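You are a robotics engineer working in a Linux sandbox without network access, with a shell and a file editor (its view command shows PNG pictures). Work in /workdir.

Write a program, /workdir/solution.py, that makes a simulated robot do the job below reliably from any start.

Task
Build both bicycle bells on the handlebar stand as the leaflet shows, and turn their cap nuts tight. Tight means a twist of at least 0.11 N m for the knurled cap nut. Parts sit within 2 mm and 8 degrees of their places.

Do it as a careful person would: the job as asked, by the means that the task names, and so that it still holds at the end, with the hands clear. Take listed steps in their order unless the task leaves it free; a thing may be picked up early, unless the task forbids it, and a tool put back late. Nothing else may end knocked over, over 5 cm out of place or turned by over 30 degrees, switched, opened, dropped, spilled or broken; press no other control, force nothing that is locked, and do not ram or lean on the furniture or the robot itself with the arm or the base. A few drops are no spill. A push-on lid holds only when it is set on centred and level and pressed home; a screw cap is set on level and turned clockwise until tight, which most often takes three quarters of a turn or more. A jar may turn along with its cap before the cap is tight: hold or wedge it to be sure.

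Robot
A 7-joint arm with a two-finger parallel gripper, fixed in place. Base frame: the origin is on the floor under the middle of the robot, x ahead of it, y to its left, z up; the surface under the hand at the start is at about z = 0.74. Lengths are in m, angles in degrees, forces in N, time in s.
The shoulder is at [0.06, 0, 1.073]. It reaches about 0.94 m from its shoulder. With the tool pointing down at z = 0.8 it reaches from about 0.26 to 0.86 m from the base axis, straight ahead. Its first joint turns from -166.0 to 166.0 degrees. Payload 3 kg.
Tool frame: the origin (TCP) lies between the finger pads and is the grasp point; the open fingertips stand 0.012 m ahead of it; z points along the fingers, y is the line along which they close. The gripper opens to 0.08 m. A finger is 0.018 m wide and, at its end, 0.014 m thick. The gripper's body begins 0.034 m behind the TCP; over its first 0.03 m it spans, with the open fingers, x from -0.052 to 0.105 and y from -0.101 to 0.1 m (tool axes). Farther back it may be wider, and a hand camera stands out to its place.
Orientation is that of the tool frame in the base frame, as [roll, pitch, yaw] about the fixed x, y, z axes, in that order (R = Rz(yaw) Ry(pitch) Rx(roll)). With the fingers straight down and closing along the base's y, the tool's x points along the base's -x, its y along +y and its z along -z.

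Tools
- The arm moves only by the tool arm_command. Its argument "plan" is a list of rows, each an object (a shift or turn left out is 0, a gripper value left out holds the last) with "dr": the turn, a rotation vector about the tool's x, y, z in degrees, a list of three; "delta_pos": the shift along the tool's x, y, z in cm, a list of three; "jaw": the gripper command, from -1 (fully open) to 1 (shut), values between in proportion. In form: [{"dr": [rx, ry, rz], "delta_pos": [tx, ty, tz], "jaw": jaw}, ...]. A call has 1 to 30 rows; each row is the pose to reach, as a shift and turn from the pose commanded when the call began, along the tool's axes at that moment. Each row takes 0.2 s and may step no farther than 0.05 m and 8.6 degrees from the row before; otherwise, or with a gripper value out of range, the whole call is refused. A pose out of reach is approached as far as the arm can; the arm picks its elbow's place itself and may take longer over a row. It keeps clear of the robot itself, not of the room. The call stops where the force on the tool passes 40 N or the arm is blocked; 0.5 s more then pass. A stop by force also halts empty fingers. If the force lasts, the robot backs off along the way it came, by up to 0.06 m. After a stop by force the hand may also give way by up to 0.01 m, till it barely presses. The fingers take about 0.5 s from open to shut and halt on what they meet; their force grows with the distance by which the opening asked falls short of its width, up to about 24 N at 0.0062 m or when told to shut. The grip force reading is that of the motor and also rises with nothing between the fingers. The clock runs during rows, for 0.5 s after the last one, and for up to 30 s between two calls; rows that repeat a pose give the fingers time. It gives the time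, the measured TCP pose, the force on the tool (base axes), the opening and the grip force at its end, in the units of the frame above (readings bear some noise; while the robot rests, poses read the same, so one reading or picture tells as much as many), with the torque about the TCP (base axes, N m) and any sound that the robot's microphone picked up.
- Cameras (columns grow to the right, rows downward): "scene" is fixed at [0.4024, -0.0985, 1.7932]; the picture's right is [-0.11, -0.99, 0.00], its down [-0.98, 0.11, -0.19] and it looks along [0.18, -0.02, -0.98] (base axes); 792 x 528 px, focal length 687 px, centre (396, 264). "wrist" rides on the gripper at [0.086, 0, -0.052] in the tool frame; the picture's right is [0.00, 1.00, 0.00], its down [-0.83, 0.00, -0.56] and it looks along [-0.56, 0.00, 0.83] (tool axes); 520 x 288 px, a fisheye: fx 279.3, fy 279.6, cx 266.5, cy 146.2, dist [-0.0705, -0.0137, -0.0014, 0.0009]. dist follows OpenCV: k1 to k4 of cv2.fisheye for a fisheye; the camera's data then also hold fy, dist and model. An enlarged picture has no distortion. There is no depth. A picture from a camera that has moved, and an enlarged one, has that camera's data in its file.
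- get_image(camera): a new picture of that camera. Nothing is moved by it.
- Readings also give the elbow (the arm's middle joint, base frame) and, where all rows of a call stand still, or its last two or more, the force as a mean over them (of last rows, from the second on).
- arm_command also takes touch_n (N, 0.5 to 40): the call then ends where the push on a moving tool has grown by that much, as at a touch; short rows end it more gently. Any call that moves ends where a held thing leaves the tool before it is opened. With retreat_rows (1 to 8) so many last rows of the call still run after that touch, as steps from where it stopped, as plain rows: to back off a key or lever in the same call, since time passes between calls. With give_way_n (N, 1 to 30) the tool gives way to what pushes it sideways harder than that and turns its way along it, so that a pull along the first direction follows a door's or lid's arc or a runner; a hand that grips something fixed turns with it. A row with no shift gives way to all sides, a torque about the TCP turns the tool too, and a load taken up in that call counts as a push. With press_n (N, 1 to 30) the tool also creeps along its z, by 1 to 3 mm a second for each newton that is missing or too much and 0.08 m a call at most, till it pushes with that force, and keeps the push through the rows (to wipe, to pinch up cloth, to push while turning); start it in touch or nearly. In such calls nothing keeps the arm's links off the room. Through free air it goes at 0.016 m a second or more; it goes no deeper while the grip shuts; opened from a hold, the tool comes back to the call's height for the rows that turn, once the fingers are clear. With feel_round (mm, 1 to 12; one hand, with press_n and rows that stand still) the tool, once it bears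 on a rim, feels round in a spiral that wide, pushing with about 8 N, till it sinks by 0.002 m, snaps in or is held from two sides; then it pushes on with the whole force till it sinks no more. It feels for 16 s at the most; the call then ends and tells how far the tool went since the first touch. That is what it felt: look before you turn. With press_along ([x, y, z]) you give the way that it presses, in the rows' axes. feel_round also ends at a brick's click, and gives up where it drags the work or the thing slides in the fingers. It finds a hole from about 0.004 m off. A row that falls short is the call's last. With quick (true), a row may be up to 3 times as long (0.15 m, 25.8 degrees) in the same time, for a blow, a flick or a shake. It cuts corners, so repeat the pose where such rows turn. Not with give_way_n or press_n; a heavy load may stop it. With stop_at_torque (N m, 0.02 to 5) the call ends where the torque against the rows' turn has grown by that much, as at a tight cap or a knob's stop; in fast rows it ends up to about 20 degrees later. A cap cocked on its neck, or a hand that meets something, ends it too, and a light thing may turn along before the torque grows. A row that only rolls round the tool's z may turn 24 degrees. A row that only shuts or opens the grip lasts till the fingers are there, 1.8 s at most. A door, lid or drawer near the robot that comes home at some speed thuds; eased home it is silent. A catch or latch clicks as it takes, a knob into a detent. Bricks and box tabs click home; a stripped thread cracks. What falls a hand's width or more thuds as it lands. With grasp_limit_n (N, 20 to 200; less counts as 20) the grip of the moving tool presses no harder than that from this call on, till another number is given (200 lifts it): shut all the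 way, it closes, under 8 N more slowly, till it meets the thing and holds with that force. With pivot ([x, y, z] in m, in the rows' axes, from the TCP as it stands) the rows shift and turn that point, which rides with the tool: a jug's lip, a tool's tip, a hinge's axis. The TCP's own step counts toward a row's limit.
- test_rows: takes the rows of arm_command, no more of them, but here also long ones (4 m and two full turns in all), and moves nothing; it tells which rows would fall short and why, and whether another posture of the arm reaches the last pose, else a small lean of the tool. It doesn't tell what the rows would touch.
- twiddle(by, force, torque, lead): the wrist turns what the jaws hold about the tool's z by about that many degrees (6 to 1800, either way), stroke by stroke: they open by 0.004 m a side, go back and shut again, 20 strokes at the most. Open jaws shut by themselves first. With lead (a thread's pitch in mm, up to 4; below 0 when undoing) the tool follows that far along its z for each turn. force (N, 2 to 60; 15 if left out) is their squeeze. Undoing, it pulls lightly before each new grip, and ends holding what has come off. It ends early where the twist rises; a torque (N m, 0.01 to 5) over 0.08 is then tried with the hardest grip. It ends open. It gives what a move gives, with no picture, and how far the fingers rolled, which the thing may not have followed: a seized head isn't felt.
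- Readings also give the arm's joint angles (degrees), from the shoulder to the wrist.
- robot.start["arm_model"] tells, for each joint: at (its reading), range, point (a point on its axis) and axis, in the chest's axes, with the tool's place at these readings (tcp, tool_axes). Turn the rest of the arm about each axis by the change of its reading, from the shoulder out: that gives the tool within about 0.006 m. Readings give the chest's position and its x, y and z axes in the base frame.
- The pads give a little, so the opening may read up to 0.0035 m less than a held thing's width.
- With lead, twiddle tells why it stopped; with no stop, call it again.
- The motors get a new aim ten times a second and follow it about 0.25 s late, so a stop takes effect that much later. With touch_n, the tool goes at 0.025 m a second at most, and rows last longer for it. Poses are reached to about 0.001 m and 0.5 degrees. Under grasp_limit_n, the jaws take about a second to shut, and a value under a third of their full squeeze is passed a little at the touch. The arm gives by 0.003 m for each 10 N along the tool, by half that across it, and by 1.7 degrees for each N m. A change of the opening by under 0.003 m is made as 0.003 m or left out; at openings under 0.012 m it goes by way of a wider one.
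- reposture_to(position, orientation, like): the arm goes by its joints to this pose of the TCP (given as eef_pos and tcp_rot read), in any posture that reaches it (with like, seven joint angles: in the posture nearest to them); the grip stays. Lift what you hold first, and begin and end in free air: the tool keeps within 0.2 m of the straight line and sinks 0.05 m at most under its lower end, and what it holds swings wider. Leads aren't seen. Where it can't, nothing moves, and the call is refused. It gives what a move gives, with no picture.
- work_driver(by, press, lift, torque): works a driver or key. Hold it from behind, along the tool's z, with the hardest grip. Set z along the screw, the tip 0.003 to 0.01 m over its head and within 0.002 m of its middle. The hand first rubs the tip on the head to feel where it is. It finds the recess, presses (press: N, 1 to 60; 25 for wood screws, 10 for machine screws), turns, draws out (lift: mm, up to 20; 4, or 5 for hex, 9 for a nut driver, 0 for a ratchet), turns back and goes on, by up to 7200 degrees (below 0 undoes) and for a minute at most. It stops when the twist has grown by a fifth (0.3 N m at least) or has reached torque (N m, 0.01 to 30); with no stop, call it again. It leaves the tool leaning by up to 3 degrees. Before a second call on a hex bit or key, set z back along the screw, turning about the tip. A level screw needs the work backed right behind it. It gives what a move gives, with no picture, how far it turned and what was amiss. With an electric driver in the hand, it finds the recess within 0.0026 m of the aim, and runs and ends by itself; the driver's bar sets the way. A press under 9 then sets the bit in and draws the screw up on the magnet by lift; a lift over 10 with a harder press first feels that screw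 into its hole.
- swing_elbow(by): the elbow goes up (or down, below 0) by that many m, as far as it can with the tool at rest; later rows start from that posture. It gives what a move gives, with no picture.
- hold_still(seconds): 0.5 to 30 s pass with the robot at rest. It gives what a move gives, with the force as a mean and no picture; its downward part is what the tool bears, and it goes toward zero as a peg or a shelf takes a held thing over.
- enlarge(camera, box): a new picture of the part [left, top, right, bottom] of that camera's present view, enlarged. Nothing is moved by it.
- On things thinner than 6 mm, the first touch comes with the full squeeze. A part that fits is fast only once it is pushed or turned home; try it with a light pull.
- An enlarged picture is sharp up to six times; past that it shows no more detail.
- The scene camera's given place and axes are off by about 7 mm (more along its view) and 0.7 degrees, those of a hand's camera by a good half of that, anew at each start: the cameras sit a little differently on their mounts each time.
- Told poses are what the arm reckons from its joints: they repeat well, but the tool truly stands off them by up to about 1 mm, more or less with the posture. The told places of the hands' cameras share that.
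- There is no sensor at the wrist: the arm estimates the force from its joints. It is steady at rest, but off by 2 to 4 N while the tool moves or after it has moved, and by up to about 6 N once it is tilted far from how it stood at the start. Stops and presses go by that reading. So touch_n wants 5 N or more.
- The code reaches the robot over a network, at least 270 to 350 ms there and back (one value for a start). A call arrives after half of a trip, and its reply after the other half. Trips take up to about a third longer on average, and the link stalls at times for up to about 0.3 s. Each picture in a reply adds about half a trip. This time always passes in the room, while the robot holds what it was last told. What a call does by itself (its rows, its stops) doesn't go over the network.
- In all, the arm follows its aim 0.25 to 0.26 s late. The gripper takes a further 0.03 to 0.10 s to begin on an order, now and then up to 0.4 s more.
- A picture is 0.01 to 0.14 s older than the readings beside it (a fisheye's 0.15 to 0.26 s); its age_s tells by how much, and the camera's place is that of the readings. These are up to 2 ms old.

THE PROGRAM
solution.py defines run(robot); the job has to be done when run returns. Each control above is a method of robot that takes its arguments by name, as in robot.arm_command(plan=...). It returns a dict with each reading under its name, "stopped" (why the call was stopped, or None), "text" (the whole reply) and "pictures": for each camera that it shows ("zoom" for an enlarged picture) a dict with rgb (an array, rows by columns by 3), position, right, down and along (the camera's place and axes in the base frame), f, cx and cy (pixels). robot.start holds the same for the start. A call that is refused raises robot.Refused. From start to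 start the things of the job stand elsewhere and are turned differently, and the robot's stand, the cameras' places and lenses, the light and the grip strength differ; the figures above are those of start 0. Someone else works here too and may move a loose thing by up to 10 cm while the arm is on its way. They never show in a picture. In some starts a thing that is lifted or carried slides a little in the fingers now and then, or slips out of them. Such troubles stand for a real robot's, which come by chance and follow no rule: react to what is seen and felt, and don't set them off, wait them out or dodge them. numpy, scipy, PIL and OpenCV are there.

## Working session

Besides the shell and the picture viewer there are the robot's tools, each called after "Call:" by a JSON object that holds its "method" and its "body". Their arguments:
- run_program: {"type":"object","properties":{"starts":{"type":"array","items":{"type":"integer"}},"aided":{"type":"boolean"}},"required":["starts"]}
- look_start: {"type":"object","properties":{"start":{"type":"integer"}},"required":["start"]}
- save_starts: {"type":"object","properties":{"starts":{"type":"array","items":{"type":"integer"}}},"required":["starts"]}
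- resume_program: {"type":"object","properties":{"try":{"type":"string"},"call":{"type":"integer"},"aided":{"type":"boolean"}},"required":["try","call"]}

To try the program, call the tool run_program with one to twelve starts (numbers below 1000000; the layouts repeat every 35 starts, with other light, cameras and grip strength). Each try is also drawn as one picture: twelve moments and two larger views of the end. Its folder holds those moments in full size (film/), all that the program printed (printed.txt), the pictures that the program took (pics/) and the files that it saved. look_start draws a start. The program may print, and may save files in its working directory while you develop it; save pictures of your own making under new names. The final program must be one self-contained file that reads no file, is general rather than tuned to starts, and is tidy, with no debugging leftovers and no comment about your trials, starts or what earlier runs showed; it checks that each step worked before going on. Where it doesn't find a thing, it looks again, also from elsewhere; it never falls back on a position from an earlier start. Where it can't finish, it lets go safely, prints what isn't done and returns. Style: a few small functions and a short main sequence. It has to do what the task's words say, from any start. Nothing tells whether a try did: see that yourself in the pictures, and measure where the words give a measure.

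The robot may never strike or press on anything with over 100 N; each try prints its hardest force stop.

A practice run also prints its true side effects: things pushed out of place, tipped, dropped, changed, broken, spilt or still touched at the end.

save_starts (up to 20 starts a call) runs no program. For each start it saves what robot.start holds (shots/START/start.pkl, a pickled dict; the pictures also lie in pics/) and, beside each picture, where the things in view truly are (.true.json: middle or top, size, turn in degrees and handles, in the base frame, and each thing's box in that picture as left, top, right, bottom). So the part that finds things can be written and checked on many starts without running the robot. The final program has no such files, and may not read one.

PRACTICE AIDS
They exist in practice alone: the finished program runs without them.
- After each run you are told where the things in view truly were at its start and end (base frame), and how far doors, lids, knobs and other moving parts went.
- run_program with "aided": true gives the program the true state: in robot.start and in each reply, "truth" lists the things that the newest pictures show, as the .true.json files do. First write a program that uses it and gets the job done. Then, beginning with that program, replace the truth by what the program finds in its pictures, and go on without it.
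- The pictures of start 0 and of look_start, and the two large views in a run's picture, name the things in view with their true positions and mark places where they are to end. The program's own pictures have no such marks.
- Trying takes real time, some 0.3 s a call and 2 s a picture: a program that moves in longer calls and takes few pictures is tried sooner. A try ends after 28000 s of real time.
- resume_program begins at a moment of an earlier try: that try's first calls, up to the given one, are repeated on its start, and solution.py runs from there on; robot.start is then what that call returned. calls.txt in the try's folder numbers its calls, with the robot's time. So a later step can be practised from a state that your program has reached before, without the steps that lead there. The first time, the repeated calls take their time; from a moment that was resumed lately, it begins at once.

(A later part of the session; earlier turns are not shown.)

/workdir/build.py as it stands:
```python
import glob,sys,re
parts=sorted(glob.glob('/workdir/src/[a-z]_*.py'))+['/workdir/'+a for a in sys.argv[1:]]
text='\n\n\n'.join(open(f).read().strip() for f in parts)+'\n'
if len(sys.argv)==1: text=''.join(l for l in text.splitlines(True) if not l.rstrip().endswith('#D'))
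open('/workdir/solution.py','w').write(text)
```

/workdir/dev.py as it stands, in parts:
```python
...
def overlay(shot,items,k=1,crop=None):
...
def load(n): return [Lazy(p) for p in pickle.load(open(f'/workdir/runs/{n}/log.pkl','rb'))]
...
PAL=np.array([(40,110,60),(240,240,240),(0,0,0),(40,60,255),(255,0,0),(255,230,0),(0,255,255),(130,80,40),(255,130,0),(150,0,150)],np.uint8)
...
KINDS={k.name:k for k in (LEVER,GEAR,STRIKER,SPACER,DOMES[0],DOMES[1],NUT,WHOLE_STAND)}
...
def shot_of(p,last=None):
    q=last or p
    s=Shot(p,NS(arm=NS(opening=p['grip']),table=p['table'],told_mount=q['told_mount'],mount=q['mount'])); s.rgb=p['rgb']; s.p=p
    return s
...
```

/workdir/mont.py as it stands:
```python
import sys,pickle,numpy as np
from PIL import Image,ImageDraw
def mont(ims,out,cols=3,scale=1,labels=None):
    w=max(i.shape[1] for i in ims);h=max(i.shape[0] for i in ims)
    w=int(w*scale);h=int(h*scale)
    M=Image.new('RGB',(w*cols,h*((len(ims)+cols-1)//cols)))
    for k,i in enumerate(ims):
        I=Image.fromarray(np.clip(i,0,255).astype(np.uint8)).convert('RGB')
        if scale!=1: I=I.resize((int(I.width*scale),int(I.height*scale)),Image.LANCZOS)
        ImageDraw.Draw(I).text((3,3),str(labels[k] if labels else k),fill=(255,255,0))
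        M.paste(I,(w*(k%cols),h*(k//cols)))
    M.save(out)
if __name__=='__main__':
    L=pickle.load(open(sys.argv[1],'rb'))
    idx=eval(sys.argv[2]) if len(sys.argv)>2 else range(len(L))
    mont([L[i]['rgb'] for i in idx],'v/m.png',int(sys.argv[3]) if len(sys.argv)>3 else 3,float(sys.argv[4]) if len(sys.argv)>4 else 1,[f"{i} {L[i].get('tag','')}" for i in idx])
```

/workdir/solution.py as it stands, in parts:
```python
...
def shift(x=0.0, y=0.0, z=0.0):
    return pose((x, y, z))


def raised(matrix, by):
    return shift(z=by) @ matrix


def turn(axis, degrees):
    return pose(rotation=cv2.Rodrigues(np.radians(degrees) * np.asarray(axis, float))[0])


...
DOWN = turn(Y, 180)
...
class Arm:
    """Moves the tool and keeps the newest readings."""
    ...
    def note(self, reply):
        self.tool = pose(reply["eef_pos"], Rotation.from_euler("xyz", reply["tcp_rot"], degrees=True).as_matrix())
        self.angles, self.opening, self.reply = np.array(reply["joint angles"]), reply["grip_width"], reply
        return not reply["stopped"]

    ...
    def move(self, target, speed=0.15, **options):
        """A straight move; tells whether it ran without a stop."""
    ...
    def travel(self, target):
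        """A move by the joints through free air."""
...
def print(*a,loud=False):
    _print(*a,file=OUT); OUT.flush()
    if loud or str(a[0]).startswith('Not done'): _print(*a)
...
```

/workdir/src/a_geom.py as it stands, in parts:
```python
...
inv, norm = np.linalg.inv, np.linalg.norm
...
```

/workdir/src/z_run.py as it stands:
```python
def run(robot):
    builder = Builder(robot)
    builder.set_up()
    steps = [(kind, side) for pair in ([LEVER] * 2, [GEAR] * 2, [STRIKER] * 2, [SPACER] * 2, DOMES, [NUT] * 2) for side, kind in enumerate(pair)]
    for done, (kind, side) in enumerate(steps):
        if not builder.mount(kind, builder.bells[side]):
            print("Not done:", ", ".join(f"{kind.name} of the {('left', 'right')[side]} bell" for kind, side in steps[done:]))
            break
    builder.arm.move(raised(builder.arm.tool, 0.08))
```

```bash
cd /workdir
grep -E "insert|felt|seated|STOP|NOTE|gripped" runs/012_start19/trace.txt | cut -c1-420 | head -70; echo; grep -n -A40 "cap nut" runs/012_start19/trace.txt | grep -v -E "^[0-9]+.\s*[0-9]+ #" | cut -c1-600 | head -40
```

```text
 110 #23  gripped 13.3 F [2.3 2.2 1.7]
 125 #26  insert cost 0.3 miss [0.3 0.4 0.8] F [2.5 0.5 0.6] stopped in row 8: the force on the tool changed by as much as was asked; the commanded pose now lies on the row's line, as far along as the tool got
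 128 #27  seated share 0.74 [0.1 0.1 0.1] [ 0.4 -0.2 -0.3]
 186 #34  gripped 13.3 F [1.9 1.2 0.9]
 201 #37  insert cost 0.8 miss [ 0.3 -0.   0.7] F [ 1.1 -0.1  1.1] stopped in row 8: the force on the tool changed by as much as was asked; the commanded pose now lies on the row's line, as far along as the tool got
 204 #38  seated share 0.75 [ 0.9 -0.1  1.1] [ 0.3 -1.2 -0.2]
 232 #41  gripped 18.7 F [2.4 0.5 2.1]
 247 #44  insert cost 0.1 miss [-0.1  0.2  0.7] F [2.1 0.7 1.7] stopped in row 8: the force on the tool changed by as much as was asked; the commanded pose now lies on the row's line, as far along as the tool got
 250 #45  seated share 0.49 [0.1 0.3 0.3] [ 0.3  0.2 -6.5]
 278 #48  gripped 17.9 F [2.1 1.8 1.5]
 292 #51  insert cost 0.1 miss [ 0.7 -0.   8.1] F [2.3 0.2 1.5] stopped in row 5: the force on the tool changed by as much as was asked; the commanded pose now lies on the row's line, as far along as the tool got
  STOP t=298 stopped in row 3: it sank and bears again, or is held from two sides; the commanded pose is now the measured one
 298 #51  felt miss [-0.1 -0.2  0.4] F [1.8 2.1 0.9] stopped in row 3: it sank and bears again, or is held from two sides; the commanded pose is now the measured one 's z of: [140.0, -260.0]
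 301 #52  seated share 0.52 [-0.1 -0.3  0.4] [-0.1  0.1 -4.7]
 329 #55  gripped 10.9 F [1.7 1.4 1.6]
 346 #58  insert cost 0.3 miss [-0.1 -0.2  1.4] F [1.9 1.1 2. ] stopped in row 19: the force on the tool changed by as much as was asked; the commanded pose now lies on the row's line, as far along as the tool got
 363 #58  felt miss [-1.3 -1.   0.4] F [ 8.  -3.5  7.8] None  121.3, -10.3, 32.1, -78.5]
 367 #59  seated share 0.72 [ 0.5 -1.8  1.9] [-0.1 -0.9 -0.9]
 394 #62  gripped 42.9 F [1.1 1.7 1.7]
 438 #66  gripped 10.9 F [0.6 1.9 1.5]
 457 #69  insert cost 7.3 miss [-0.4  0.3 30.6] F [1.7 2.1 0.5] stopped in row 4: the force on the tool changed by as much as was asked; the commanded pose now lies on the row's line, as far along as the tool got
  STOP t=463 stopped in row 3: it sank and bears again, or is held from two sides; the commanded pose is now the measured one
 463 #69  felt miss [-0.9  0.2  0.8] F [2.3 1.4 1. ] stopped in row 3: it sank and bears again, or is held from two sides; the commanded pose is now the measured one  tool's z of: [70.0, -340.0]
 466 #70  seated share 0.74 [-1.3 -0.2  1.3] [-0.3  0.4 -0.1]
 493 #73  gripped 10.9 F [2.4 1.2 1.8]
 506 #76  insert cost 1.7 miss [-0.   0.1 22.2] F [0.8 0.5 2.2] stopped in row 4: the force on the tool changed by as much as was asked; the commanded pose now lies on the row's line, as far along as the tool got
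  STOP t=511 stopped in row 3: it sank and bears again, or is held from two sides; the commanded pose is now the measured one
 511 #76  felt miss [-2.  -1.   0.4] F [1.4 0.2 1.4] stopped in row 3: it sank and bears again, or is held from two sides; the commanded pose is now the measured one z of: [60.0, -340.0]
 514 #77  seated share 0.68 [-0.6 -1.9  0.2] [ 0.   1.3 -0.2]
 544 #80  gripped 10.9 F [0.4 0.9 2. ]
 561 #83  insert cost 0.4 miss [ 0.3  0.2 12.3] F [3.  0.9 1.6] stopped in row 9: the force on the tool changed by as much as was asked; the commanded pose now lies on the row's line, as far along as the tool got
  STOP t=564 stopped in row 3: it sank and bears again, or is held from two sides; the commanded pose is now the measured one
 564 #83  felt miss [0.3 0.1 0.4] F [1.6 0.7 1.2] stopped in row 3: it sank and bears again, or is held from two sides; the commanded pose is now the measured one z of: [60.0, -340.0]
 567 #84  seated share 0.64 [0.1 0.1 0.3] [-0.7  0.4  0.1]
 600 #87  gripped 57.5 F [1.2 2.7 2.2]
 614 #90  insert cost 0.4 miss [ 0.3 -0.  16.3] F [1.1 0.9 2.3] stopped in row 10: the force on the tool changed by as much as was asked; the commanded pose now lies on the row's line, as far along as the tool got
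  STOP t=620 stopped in row 3: it sank and bears again, or is held from two sides; the commanded pose is now the measured one
 620 #90  felt miss [-2.3 -1.7  3. ] F [0.9 1.5 1.6] stopped in row 3: it sank and bears again, or is held from two sides; the commanded pose is now the measured one z of: [150.0, -240.0]
 623 #91  seated share 0.59 [-0.7 -2.7  2.8] [ 2.   0.2 -0. ]
 651 #94  gripped 56.7 F [2.  0.5 1.4]
 667 #97  insert cost 0.1 miss [ 0.4  0.3 13.7] F [1.4 1.4 2.9] stopped in row 11: the force on the tool changed by as much as was asked; the commanded pose now lies on the row's line, as far along as the tool got
  STOP t=670 stopped in row 3: it sank and bears again, or is held from two sides; the commanded pose is now the measured one
 670 #97  felt miss [-0.1 -0.4  2. ] F [0.5 1.4 1.9] stopped in row 3: it sank and bears again, or is held from two sides; the commanded pose is now the measured one  of: [150.0, -250.0]
 673 #98  seated share 0.72 [0.3 0.  2.4] [ 2.8 -0.4  0.2]
 702 #101  gripped 14.0 F [2.6 1.  1.9]
 717 #104  insert cost 0.1 miss [0.5 0.  6.8] F [0.6 1.2 1.6] stopped in row 4: the force on the tool changed by as much as was asked; the commanded pose now lies on the row's line, as far along as the tool got
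  STOP t=722 stopped in row 3: it sank and bears again, or is held from two sides; the commanded pose is now the measured one
 722 #104  felt miss [-0.   0.1  4. ] F [2.6 0.8 1.8] stopped in row 3: it sank and bears again, or is held from two sides; the commanded pose is now the measured one  z of: [150.0, -250.0]
  STOP t=888 the twist at the wrist rose to the torque asked for
 891 #105  seated share 0.68 [-1.  -3.2  1. ] [-0.1  0.7 -0.2]
 916 #108  gripped 14.3 F [0.5 0.8 0.5]
 930 #111  insert cost 0.1 miss [ 0.5 -0.1  4.6] F [2.8 2.4 2.1] stopped in row 4: the force on the tool changed by as much as was asked; the commanded pose now lies on the row's line, as far along as the tool got
  STOP t=936 stopped in row 3: it sank and bears again, or is held from two sides; the commanded pose is now the measured one
 936 #111  felt miss [0.7 0.  4.4] F [3.2 1.3 0.6] stopped in row 3: it sank and bears again, or is held from two sides; the commanded pose is now the measured one  z of: [150.0, -250.0]
  STOP t=1095 the twist at the wrist rose to the torque asked for
1098 #112  seated share 0.69 [ 0.7 -1.1  1.5] [-1.2 -0.3 -0.2]

175-  STOP t=722 stopped in row 3: it sank and bears again, or is held from two sides; the commanded pose is now the measured one
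177-the tool went since the first touch: [0.0002, 0.0001, -0.0021]
178-chest position: [0.0001, 0.0, 1.0731]
179-chest axes: [[1.0, 0.0, 0.0], [0.0, 1.0, 0.0], [0.0, 0.0, 1.0]]
180-stopped in row 3: it sank and bears again, or is held from two sides; the commanded pose is now the measured one
181-time_s: 779.8
182-eef_pos: [0.4277, 0.443, 0.8533]
183-tcp_rot: [-179.8, -2.0, -132.9]
184-wrist_force: [0.8, 0.3, 0.4]
185-mean force: [0.86, 0.37, 0.48]
186-wrist_torque: [-0.17, 0.18, 0.0]
187-grip_width: 0.0247
188-gripper_force: 0.1
189-joint angles: [51.3, 24.1, -1.0, 120.3, 0.4, 37.6, 2.9]
190-elbow: [0.189, 0.1589, 1.3279]
191-chest position: [0.0001, 0.0, 1.0731]
192-chest axes: [[1.0, 0.0, 0.0], [0.0, 1.0, 0.0], [0.0, 0.0, 1.0]]
193-fingers rolled: 900.0
194-strokes: 7 ['stopped', 'text', 'time_s', 'eef_pos', 'tcp_rot', 'wrist_force', 'mean force', 'wrist_torque', 'grip_width', 'gripper_force', 'joint angles', 'elbow', 'chest position', 'chest axes', 'fingers rolled', 'strokes', 'pictures']
195-time_s: 838.4
196-eef_pos: [0.4273, 0.4427, 0.8533]
197-tcp_rot: [-179.5, -1.7, -133.9]
198-wrist_force: [2.0, 0.2, 1.2]
199-mean force: [2.01, 0.3, 1.08]
200-wrist_torque: [-0.13, 0.31, 0.05]
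201-grip_width: 0.0242
202-gripper_force: 0.1
203-joint angles: [53.8, 24.0, -3.4, 120.6, 1.8, 37.2, 3.1]
204-elbow: [0.1841, 0.1621, 1.328]
205-chest position: [0.0001, 0.0, 1.0731]
206-chest axes: [[1.0, 0.0, 0.0], [0.0, 1.0, 0.0], [0.0, 0.0, 1.0]]
--
236-  STOP t=936 stopped in row 3: it sank and bears again, or is held from two sides; the commanded pose is now the measured one
238-the tool went since the first touch: [0.0001, 0.0001, -0.0001]
239-chest position: [0.0001, 0.0, 1.0731]
240-chest axes: [[1.0, 0.0, 0.0], [0.0, 1.0, 0.0], [0.0, 0.0, 1.0]]
241-stopped in row 3: it sank and bears again, or is held from two sides; the commanded pose is now the measured one
242-time_s: 993.0
243-eef_pos: [0.5118, 0.3722, 0.8534]
244-tcp_rot: [-179.7, 1.0, -146.4]
```

```bash
cd /workdir && grep -E "^(time_s|eef_pos|wrist_torque|fingers rolled|strokes|stopped:|.*twist|.*turn)" runs/012_start19/trace.txt | grep -v "felt\|STOP\|room" | cut -c1-130 | paste -sd' ' | sed 's/time_s/\ntime_s/g' | sed "s/\['stopped.*pictures'\]//" | cut -c1-330; sed -n '/ 278 #48/,/ 470 #/p' runs/012_start19/trace.txt | grep -E "^ *[0-9]+ #" | sed -n '8,32p' | cut -c1-130; tail -3 runs/012_start19/printed.txt | cut -c1-300
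```

```text
joints allow a turn about the tool's z of: [240.0, -160.0] 
time_s: 779.8 eef_pos: [0.4277, 0.443, 0.8533] wrist_torque: [-0.17, 0.18, 0.0] fingers rolled: 900.0 strokes: 7 ['stopped', 'text', '
time_s', 'eef_pos', 'tcp_rot', 'wrist_force', 'mean force', 'wrist_torque', 'grip_width', 'gripper 
time_s: 838.4 eef_pos: [0.4273, 0.4427, 0.8533] wrist_torque: [-0.13, 0.31, 0.05] fingers rolled: 900.0 strokes: 7 ['stopped', 'text', '
time_s', 'eef_pos', 'tcp_rot', 'wrist_force', 'mean force', 'wrist_torque', 'grip_width', 'gripper 
time_s: 887.6 eef_pos: [0.4278, 0.4429, 0.8528] wrist_torque: [-0.21, 0.26, -0.02] fingers rolled: 599.0 strokes: 6 stopped: the twist at the wrist rose to the torque asked for ['stopped', 'text', '
time_s', 'eef_pos', 'tcp_rot', 'wrist_force', 'm 
time_s: 993.0 eef_pos: [0.5118, 0.3722, 0.8534] wrist_torque: [-0.13, 0.09, -0.07] fingers rolled: 900.0 strokes: 7 ['stopped', 'text', '
time_s', 'eef_pos', 'tcp_rot', 'wrist_force', 'mean force', 'wrist_torque', 'grip_width', 'gripper 
time_s: 1051.2 eef_pos: [0.5118, 0.3723, 0.8524] wrist_torque: [-0.3, 0.21, -0.17] fingers rolled: 900.0 strokes: 7 ['stopped', 'text', '
time_s', 'eef_pos', 'tcp_rot', 'wrist_force', 'mean force', 'wrist_torque', 'grip_width', 'gripper 
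time_s: 1095.4 eef_pos: [0.5116, 0.372, 0.8519] wrist_torque: [-0.27, 0.34, -0.02] fingers rolled: 353.0 strokes: 6 stopped: the twist at the wrist rose to the torque asked for ['stopped', 'text', '
time_s', 'eef_pos', 'tcp_rot', 'wrist_force', 'm
 301 #52  seated share 0.52 [-0.1 -0.3  0.4] [-0.1  0.1 -4.7]
 314 #54 examine striker [0.293 0.466 0.75 ] share 0.62 agree 0.72 tilt 1 [0.294 0.467 0.744]
 314 #54  grasp cost 1.2 own 0.9 True w 12 lean 4 pitch 4 [0. 0. 9.]
 323 #55  pre-grasp share 0.63 [ 0.1  0.1 -0.1]
 327 #55  down miss [-0.4 -0.4  0.3] F [1.8 1.3 1.4]
 329 #55  gripped 10.9 F [1.7 1.4 1.6]
 331 #56  in hand share 0.65 [-0.6  0.  -0.3] [-0.8 -0.5 -0.2]
 338 #57  in hand share 0.66 [ 0.9 -0.  -0.8] [0.1 0.6 0.1]
 338 #58  bell share 0.66 [ 0.6 -0.  -0.3]
 346 #58  insert cost 0.3 miss [-0.1 -0.2  1.4] F [1.9 1.1 2. ] stopped in row 19: the force on the tool changed by as much as was
 363 #58  felt miss [-1.3 -1.   0.4] F [ 8.  -3.5  7.8] None  121.3, -10.3, 32.1, -78.5]
 367 #59  bell share 0.18 [ 0.3 -0.3 -0.2]
 367 #59  seated share 0.72 [ 0.5 -1.8  1.9] [-0.1 -0.9 -0.9]
 381 #61 examine striker [0.41  0.652 0.75 ] share 0.59 agree 0.78 tilt 1 [0.411 0.653 0.745]
 381 #61  grasp cost 7.3 own 0.3 False w 44 lean 1 pitch 0 [-4.  0.  7.]
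 388 #62  pre-grasp share 0.68 [ 0.2  0.1 -0.5]
 393 #62  down miss [0.8 0.5 0.4] F [1.2 1.7 1.7]
 394 #62  gripped 42.9 F [1.1 1.7 1.7]
 396 #63  in hand share 0.56 [ 0.3  0.  -0.8] [-0.2 -1.2 -0.3]
 410 #63  set down miss [0.1 0.4 0.4] tilt 0
 419 #65 examine striker [0.118 0.58  0.745] share 0.68 agree 0.75 tilt 1 [0.119 0.58  0.744]
 419 #65  grasp cost 1.4 own 0.8 True w 12 lean 12 pitch 12 [ 0. -0. 10.]
 432 #66  pre-grasp share 0.73 [-0.1 -0.1 -0.1]
 436 #66  down miss [ 0.6 -0.1 -0.8] F [-0.1  1.7  1.1]
 438 #66  gripped 10.9 F [0.6 1.9 1.5]
end t=1101 cpu 75 shots 113
```

View /workdir/runs/012_start19/film.png

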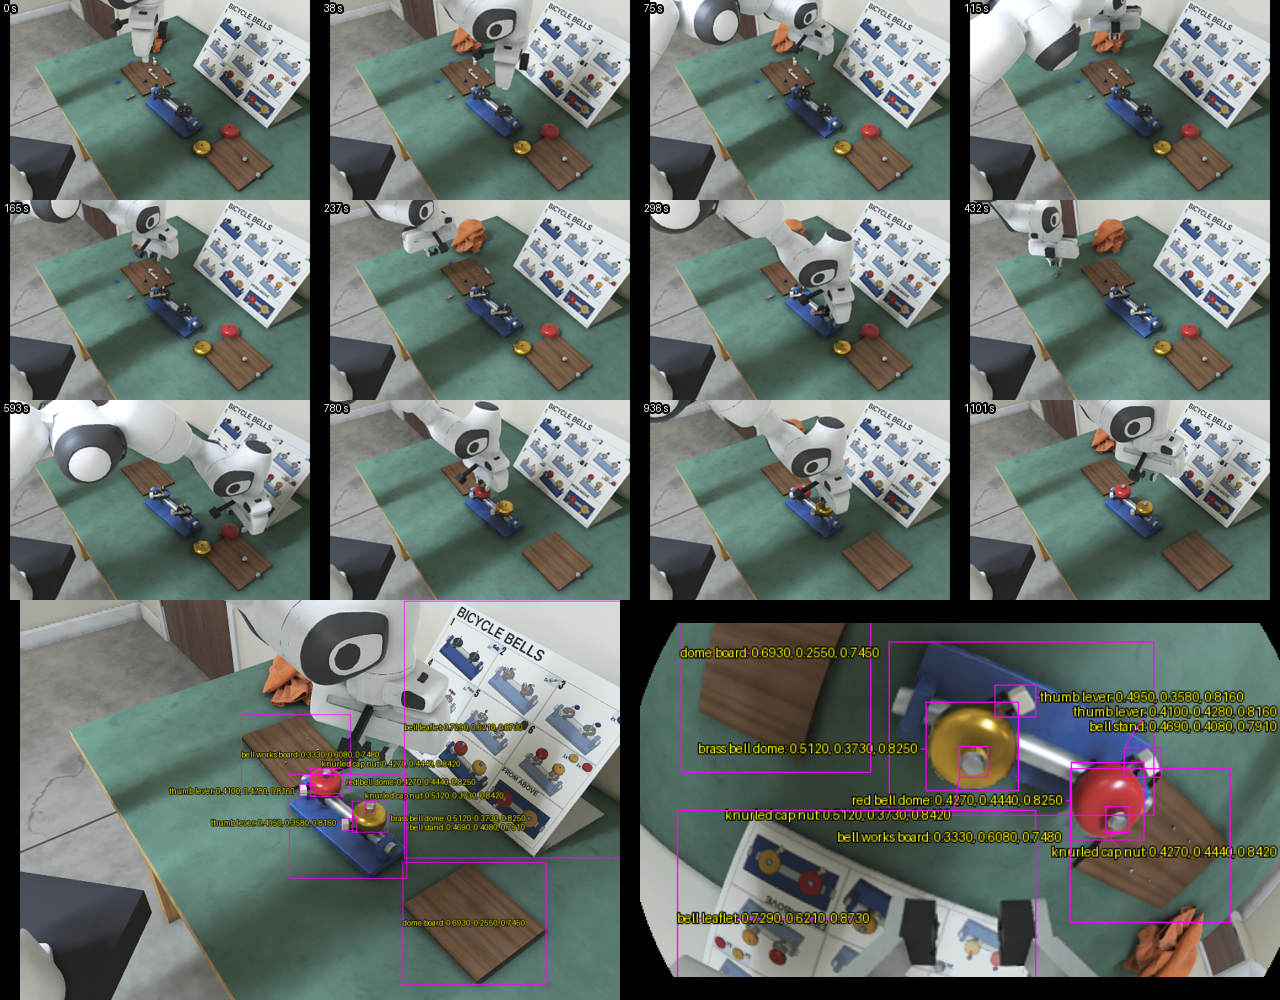

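```bash
cd /workdir
grep -n twiddle runs/012_start19/calls.txt; cat > x/e_nut.py <<'E'
def run(robot):
    arm=Arm(robot)
    def truth(names=('nut','dome','striker','spacer','gear','lever')):
        r=robot.get_image(camera='wrist')
        return [(t['name'].split()[-1],t['centre'],t['yaw'],{k:v for k,v in t.items() if k not in('name','centre','size','yaw','tilt','foot_top_z','box')}) for t in r['truth'] if any(n in t['name'] for n in names) and 'board' not in t['name'] and (len(names)>2 or t['centre'][0]>.47)]
    home=arm.tool.copy()
    def side():
        arm.move(raised(home,.04)); out={}
        for yaw in (0,50):
            T=shift(.512,.373,.812)@turn(Z,40+yaw)@turn(Y,-48)@DOWN@shift(0.005,0,-.05)
            arm.travel(raised(T,.04)); arm.move(T,.05)
            for t in truth(): out[t[0],t[1][0]]=t[1:3]
            arm.move(raised(T,.04))
        print('side',{k[0]+str(k[1]):v[1] for k,v in out.items()})
        arm.travel(raised(home,.04)); arm.move(home,.03)
    side()
    print(truth(('nut','dome')))
    arm.move(raised(home,-.0015),.02)
    for tq in (.06,.11,.16,.16,.22,.3,.4,.55,.8):
        r=robot.twiddle(by=600,force=15,torque=tq,lead=.8); arm.note(r)
        print(tq,r['fingers rolled'],r['strokes'],r['stopped'],[l for l in r['text'].split('\n') if 'heard' in l],r['eef_pos'][2],[(t[0],t[1][2],t[2]) for t in truth(('nut','dome'))])
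        if tq==.22: home=arm.tool.copy(); side()
E
python build.py x/e_nut.py; sed -i '/#D$/d' solution.py
```

```text
380:380 779.8 s twiddle
381:381 838.4 s twiddle
382:382 887.6 s twiddle
410:410 993.0 s twiddle
411:411 1051.2 s twiddle
412:412 1095.4 s twiddle
```

Call:
{"method": "resume_program", "body": {"try": "012_start19", "call": 410, "aided": true}}

```text
start 19: the program ran to its end; ended at 1381 s after 42 calls; force stops 0; side effects: bell nut is still touched; picture: runs/013_start19/film.png
truly, at the start (base frame, m): bell stand middle [0.47, 0.409, 0.791], turned -40.0 degrees; thumb lever middle [0.359, 0.609, 0.758], turned -46.0 degrees; bell gear middle [0.219, 0.551, 0.744], turned -170.0 degrees; bell striker middle [0.293, 0.468, 0.745], turned 46.0 degrees; bell spacer middle [0.336, 0.563, 0.754], turned 111.0 degrees; red bell dome middle [0.671, 0.36, 0.758], turned 141.0 degrees; thumb lever middle [0.345, 0.705, 0.758], turned 107.0 degrees; bell gear middle [0.245, 0.679, 0.744], turned -50.0 degrees; bell striker middle [0.41, 0.653, 0.745], turned 125.0 degrees; bell spacer middle [0.383, 0.546, 0.754], turned -86.0 degrees; brass bell dome middle [0.583, 0.27, 0.757], turned 149.0 degrees; knurled cap nut middle [0.752, 0.202, 0.756], turned 144.0 degrees; knurled cap nut middle [0.716, 0.25, 0.756], turned 158.0 degrees; bell works board middle [0.332, 0.607, 0.748], turned -48.0 degrees; dome board middle [0.693, 0.255, 0.745], turned -45.0 degrees; bell leaflet middle [0.729, 0.621, 0.873], turned -47.0 degrees
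truly, at the end (base frame, m): bell stand middle [0.469, 0.408, 0.791], turned -40.0 degrees; thumb lever middle [0.495, 0.358, 0.816], turned 15.0 degrees; red bell dome middle [0.427, 0.444, 0.825], turned 111.0 degrees; thumb lever middle [0.41, 0.428, 0.816], turned 20.0 degrees; brass bell dome middle [0.511, 0.373, 0.825], turned 54.0 degrees; knurled cap nut middle [0.512, 0.373, 0.842], turned -152.0 degrees; knurled cap nut middle [0.427, 0.443, 0.842], turned -47.0 degrees; dome board middle [0.693, 0.255, 0.745], turned -45.0 degrees; bell works board middle [0.333, 0.608, 0.748], turned -48.0 degrees; bell leaflet middle [0.729, 0.621, 0.873], turned -47.0 degrees
side {'lever0.495': 16.0, 'gear0.442': 63.0, 'striker0.427': -42.0, 'spacer0.512': -111.0, 'dome0.427': 111.0, 'lever0.41': 20.0, 'gear0.526': -157.0, 'striker0.512': -40.0, 'spacer0.427': -80.0, 'dome0.512': 64.0, 'nut0.512': 42.0, 'nut0.427': -47.0}
[('dome', [0.512, 0.373, 0.825], 64.0, {}), ('nut', [0.512, 0.373, 0.845], 42.0, {})]
0.06 600.0 5 None [] 0.8517 [('dome', 0.825, 64.0), ('nut', 0.844, 154.0)]
0.11 600.0 4 None [] 0.8508 [('dome', 0.825, 64.0), ('nut', 0.842, -86.0)]
0.16 231.0 4 the twist at the wrist rose to the torque asked for [] 0.8513 [('dome', 0.825, 62.0), ('nut', 0.842, -143.0)]
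0.16 246.0 5 the twist at the wrist rose to the torque asked for [] 0.8525 [('dome', 0.825, 60.0), ('nut', 0.842, -146.0)]
0.22 323.0 7 the twist at the wrist rose to the torque asked for [] 0.8529 [('dome', 0.825, 58.0), ('nut', 0.842, -148.0)]
side {'lever0.495': 16.0, 'gear0.442': 62.0, 'striker0.427': -42.0, 'spacer0.511': -114.0, 'dome0.427': 111.0, 'lever0.41': 20.0, 'gear0.526': -157.0, 'striker0.512': -41.0, 'spacer0.427': -80.0, 'dome0.511': 58.0, 'nut0.512': -148.0, 'nut0.427': -47.0}
0.3 600.0 7 None [] 0.8544 [('dome', 0.825, 56.0), ('nut', 0.842, -151.0)]
0.4 600.0 5 None [] 0.8554 [('dome', 0.825, 55.0), ('nut', 0.842, -152.0)]
0.55 215.0 3 the grip shut on nothing [] 0.8612 [('dome', 0.825, 54.0), ('nut', 0.842, -152.0)]
0.8 0.0 0 the jaws are shut, and hold nothing [] 0.8612 [('dome', 0.825, 54.0), ('nut', 0.842, -152.0)]
```

```bash
cd /workdir
ls -l --time-style=full-iso runs/012_start13 | awk '{print $7,$9}' | cut -c1-8,19-; grep -E "insert|felt|seated|bell share|left the|NO WAY|grasp cost" runs/012_start13/trace.txt | cut -c1-88 | sed 's/stopped in.*//' | awk '/bell share/{printf "%s | ", $5" "$6$7$8$9; next} {print}' | tail -48
```

```text
 
00:00:00 calls.txt
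00:01:06 extra.pkl
00:01:25 film
00:00:00 film.png
00:01:06 log.pkl
00:01:04 pics
00:01:06 printed.txt
23:34:44 solution.py
00:01:06 trace.txt
 101 #24  grasp cost 0.3 own 0.1 True w 14 lean 0 pitch 0 [ 0. -0.  6.]
0.70 [-0.1-0.30.1] |  130 #28  insert cost 0.2 miss [ 0.1 -0.1  0.5] F [0.3 1.2 1.8] 
0.71 [-0.10.1-0.1] |  133 #29  seated share 0.78 [ 0.1 -0.2  0.6] [-0.3 -0.8 -0.1]
 254 #52  grasp cost 0.3 own 0.1 True w 14 lean 0 pitch 0 [-0.  0.  6.]
0.71 [-0.2-0.30.] |  281 #56  insert cost 0.2 miss [ 0.1 -0.2  8.1] F [0.6 0.5 1.3] 
 288 #56  felt miss [ 0.3 -0.6  0.9] F [0.6 1.5 2.1] 
0.71 [-0.0.20.1] |  291 #57  seated share 0.79 [ 0.6 -0.   0.5] [-0.1 -0.6 -0. ]
 304 #59  grasp cost 0.9 own 0.7 True w 20 lean 1 pitch 0 [-2. -0. 10.]
0.53 [-0.10.10.2] |  337 #63  insert cost 0.1 miss [0.5 0.1 0.4] F [1.  0.4 1.6] 
0.63 [0.2-0.1-0.1] |  340 #64  seated share 0.56 [-0.3  0.1  0.4] [ 0.4 -0.3  1.6]
 350 #66  grasp cost 0.8 own 0.7 True w 20 lean 1 pitch 0 [-0.  0. 10.]
0.59 [0.0.0.5] |  378 #70  insert cost 0.2 miss [-0.2  0.2 -0.1] F [1.3 0.7 2. ] 
0.65 [-0.1-0.2-0.5] |  381 #71  seated share 0.56 [-0.2 -0.1  0.4] [ 0.6 -0.3 -1.7]
 392 #73  grasp cost 1.2 own 0.8 True w 12 lean 12 pitch 12 [-0. -0. 10.]
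0.63 [-0.2-0.-0.] |  423 #77  insert cost 2.4 miss [-0.2 -0.3  0.9] F [0.1 0.7 1.2] 
0.63 [-0.20.1-0.1] |  426 #78  seated share 0.75 [ 0.5 -0.   1.5] [-0.5 -1.1 -0.3]
 441 #80  grasp cost 7.2 own 0.2 False w 44 lean 0 pitch 0 [0. 0. 7.]
 481 #84  grasp cost 1.8 own 1.1 True w 12 lean 16 pitch 16 [-0.  0. 10.]
0.62 [-0.2-0.0.1] |  514 #88  insert cost 0.7 miss [ 0.  -0.2  1. ] F [0.1 0.1 0.7] 
0.63 [0.20.1-0. |  517 #89  seated share 0.70 [0.4 0.2 1.3] [-0.2 -0.9  0.1]
 527 #91  grasp cost 8.7 own 0.4 False w 12 lean 18 pitch 40 [ 0. -0.  9.]
 561 #94  grasp cost 10.2 own 0.5 False w 12 lean 1 pitch 68 [-0.  0. 10.]
 599 #98  grasp cost 10.1 own 0.6 False w 12 lean 50 pitch 40 [-5.5  0.   9. ]
 640 #102  grasp cost 3.6 own 1.3 True w 12 lean 0 pitch 0 [ 0. -0. 10.]
0.52 [0.30.20.1] |  672 #106  insert cost 3.2 miss [ 0.6 -0.   0.3] F [-0.6  0.1  0.8] 
0.53 [0.20.1-0.1] |  675 #107  seated share 0.56 [-0.6  0.5  0.1] [-0.4 -0.9  0.1]
 686 #109  grasp cost 2.4 own 1.3 True w 12 lean 15 pitch 4 [-2. -0. 10.]
0.65 [-0.1-0.-0.2] |  716 #113  insert cost 0.6 miss [0.3 0.  0.8] F [0.2 0.1 1.5] 
0.65 [0.10.10.] |  719 #114  seated share 0.56 [-0.5  0.3  0.2] [ 0.2 -0.6  0.3]
 732 #116  grasp cost 0.9 own 0.6 True w 58 lean 7 pitch 8 [-0.  0.  9.]
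0.55 [-0.5-0.1-0.4] |  764 #120  insert cost 0.3 miss [-0.3 -0.  14.1] F [-1.4  0.7  1. ] 
 768 #120  felt miss [-0.7 -0.4  3. ] F [-0.5  0.3  1.8] 
0.64 [0.40.20.5] |  771 #121  seated share 0.66 [ 0.3 -0.2  2.4] [1.4 1.  0.3]
 786 #123  grasp cost 0.4 own 0.3 True w 58 lean 0 pitch 0 [ 0. -0.  8.]
0.51 [0.10.30.] |  815 #127  insert cost 0.1 miss [ 0.  -0.3  2. ] F [-0.6  0.2  1.2] 
 821 #127  felt miss [-0.1 -0.6  1.9] F [ 0.2  0.9 -0.1] 
0.63 [0.1-0.10.1] |  824 #128  seated share 0.69 [-0.3 -0.   2.3] [ 2.2  1.7 -0.6]
 834 #130  grasp cost 14.2 own 7.0 False w 15 lean 17 pitch 20 [ 7.  0. 11.]
 856 #133  grasp cost 7.8 own 0.7 False w 15 lean 5 pitch 4 [-4.  0.  9.]
 892 #137  grasp cost 0.7 own 0.6 True w 15 lean 2 pitch 0 [-0. -0.  9.]
0.55 [0.-0.2-0. |  921 #141  insert cost 0.1 miss [0.4 0.6 4.4] F [-0.3 -0.1  0.9] 
 926 #141  felt miss [0.6 0.8 4.2] F [0.3 0.1 1.2] 
0.60 [-0.60.4-0.3] | 1089 #142  seated share 0.76 [ 1.2 -0.9  1.6] [-1.2 -1.3 -0.9]
1100 #144  grasp cost 0.7 own 0.6 True w 15 lean 1 pitch 0 [-0.  0.  9.]
0.58 [-0.-0.2-0.] | 1127 #148  insert cost 0.1 miss [-0.3 -0.2  4.5] F [-0.6 -0.2  0.7] 
1133 #148  felt miss [-0.4 -0.4  4.4] F [-1.5 -0.2  0. ] 
0.60 [-0.20.1-0.] | 1287 #149  seated share 0.70 [0.4 0.  0.5] [-0.1 -0.5  0.2]
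```

```bash
cd /workdir; sed -n '/ 517 #89  seated/,/ 672 #106  insert/p' runs/012_start13/trace.txt | cut -c1-125 | grep -v "pre-grasp\|bell share"; grep -E "examine" runs/012_start13/trace.txt | head -14 | cut -c1-125
```

```text
 517 #89  seated share 0.70 [0.4 0.2 1.3] [-0.2 -0.9  0.1]
 527 #91 examine spacer [0.313 0.604 0.749] share 0.30 agree 0.61 tilt 58 [0.313 0.607 0.743]
 527 #91  grasp cost 8.7 own 0.4 False w 12 lean 18 pitch 40 [ 0. -0.  9.]
 546 #92  down miss [0.6 0.  3.4] F [0.5 0.7 2. ]
 561 #94 examine spacer [0.313 0.607 0.743] share 0.35 agree 0.64 tilt 69 [0.313 0.606 0.742]
 561 #94  grasp cost 10.2 own 0.5 False w 12 lean 1 pitch 68 [-0.  0. 10.]
 574 #95  down miss [-0.   0.4  0.1] F [-1.2  0.9  1.7]
 576 #95  gripped 10.4 F [-1.3  0.8  1.8]
 578 #96  in hand share 0.20 [-0.4  0.1 -0.4] [-0.3  0.2 -0.9]
 588 #96  set down miss [0.  0.  0.4] tilt 17
 599 #98 examine spacer [0.209 0.564 0.749] share 0.68 agree 0.77 tilt 90 [0.208 0.572 0.744]
 599 #98  grasp cost 10.1 own 0.6 False w 12 lean 50 pitch 40 [-5.5  0.   9. ]
 613 #99  down miss [0.5 0.4 1. ] F [0.3 0.  2. ]
 614 #99  gripped 10.4 F [ 0.2 -0.2  1.9]
 616 #100  in hand share 0.73 [ 0.6 -0.1 -0.4] [ 0.1  0.1 -0.1]
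 628 #100  set down miss [-0.6  0.5 -0.1] tilt 15
 640 #102 examine spacer [0.18  0.569 0.749] share 0.71 agree 0.74 tilt 0 [0.184 0.569 0.742]
 640 #102  grasp cost 3.6 own 1.3 True w 12 lean 0 pitch 0 [ 0. -0. 10.]
 653 #103  down miss [0.4 0.2 0.1] F [0.  1.1 0.8]
 654 #103  gripped 11.2 F [-0.3  1.   0.5]
 657 #104  in hand share 0.83 [ 0.3  0.  -0.3] [-0.   0.2  0.1]
 665 #105  in hand share 0.83 [-0.1 -0.   0.1] [ 0.1  0.  -0.4]
 672 #106  insert cost 3.2 miss [ 0.6 -0.   0.3] F [-0.6  0.1  0.8] stopped in row 16: the force on the tool changed by as mu
  65 #18 examine thumb lever [0.37  0.411 0.749] share 0.15 agree 0.06 tilt 13 [0.371 0.423 0.748]
  79 #20 examine thumb lever [0.464 0.607 0.749] share 0.12 agree 0.01 tilt 98 [0.469 0.612 0.79 ]
  92 #22 examine thumb lever [0.514 0.52  0.749] share 0.11 agree 0.09 tilt 30 [0.468 0.503 0.755]
 101 #24 examine thumb lever [0.397 0.603 0.749] share 0.73 agree 0.86 tilt 0 [0.403 0.609 0.756]
 144 #31 examine thumb lever [0.37  0.411 0.749] share 0.14 agree 0.06 tilt 33 [0.369 0.425 0.746]
 158 #33 examine thumb lever [0.464 0.607 0.749] share 0.10 agree 0.03 tilt 178 [0.467 0.617 0.79 ]
 172 #35 examine thumb lever [0.514 0.52  0.749] share 0.09 agree 0.09 tilt 30 [0.468 0.503 0.752]
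 185 #37 examine thumb lever [0.828 0.139 0.749] share 0.07 agree -0.11 tilt 40 [0.809 0.16  0.749]
 195 #39 examine thumb lever [0.793 0.088 0.749] share 0.06 agree -0.09 tilt 72 [0.775 0.1   0.745]
 225 #48 examine thumb lever [0.37  0.411 0.749] share 0.15 agree 0.05 tilt 16 [0.372 0.421 0.748]
 239 #50 examine thumb lever [0.464 0.607 0.749] share 0.21 agree -0.15 tilt 176 [0.474 0.615 0.784]
 254 #52 examine thumb lever [0.463 0.498 0.749] share 0.78 agree 0.90 tilt 0 [0.462 0.484 0.756]
 304 #59 examine gear [0.441 0.43  0.749] share 0.51 agree 0.80 tilt 1 [0.439 0.43  0.753]
 350 #66 examine gear [0.371 0.513 0.749] share 0.61 agree 0.81 tilt 1 [0.37  0.511 0.753]
```

```bash
cd /workdir && export OMP_NUM_THREADS=1; python -c "
from dev import *
L=load('012_start13'); ims=[]
for i in (90,91,93,94,21):
    s=shot_of(L[i]); it=[(KINDS[f[0]].solids,inv(f[4])@f[2],[]) for f in L[i]['fits']]
    ims.append(overlay(s,it,2,300) if i>30 else cv2.resize(s.rgb,(300,300)))
for i in (90,91,93,94,22):
    s=shot_of(L[i]); ims.append(cv2.resize(np.ascontiguousarray(PAL[s.labels][130:390,130:390] if i>30 else s.rgb),(300,300)))
mont(ims,'v/m.png',5)"
```

```text
(no output)
```

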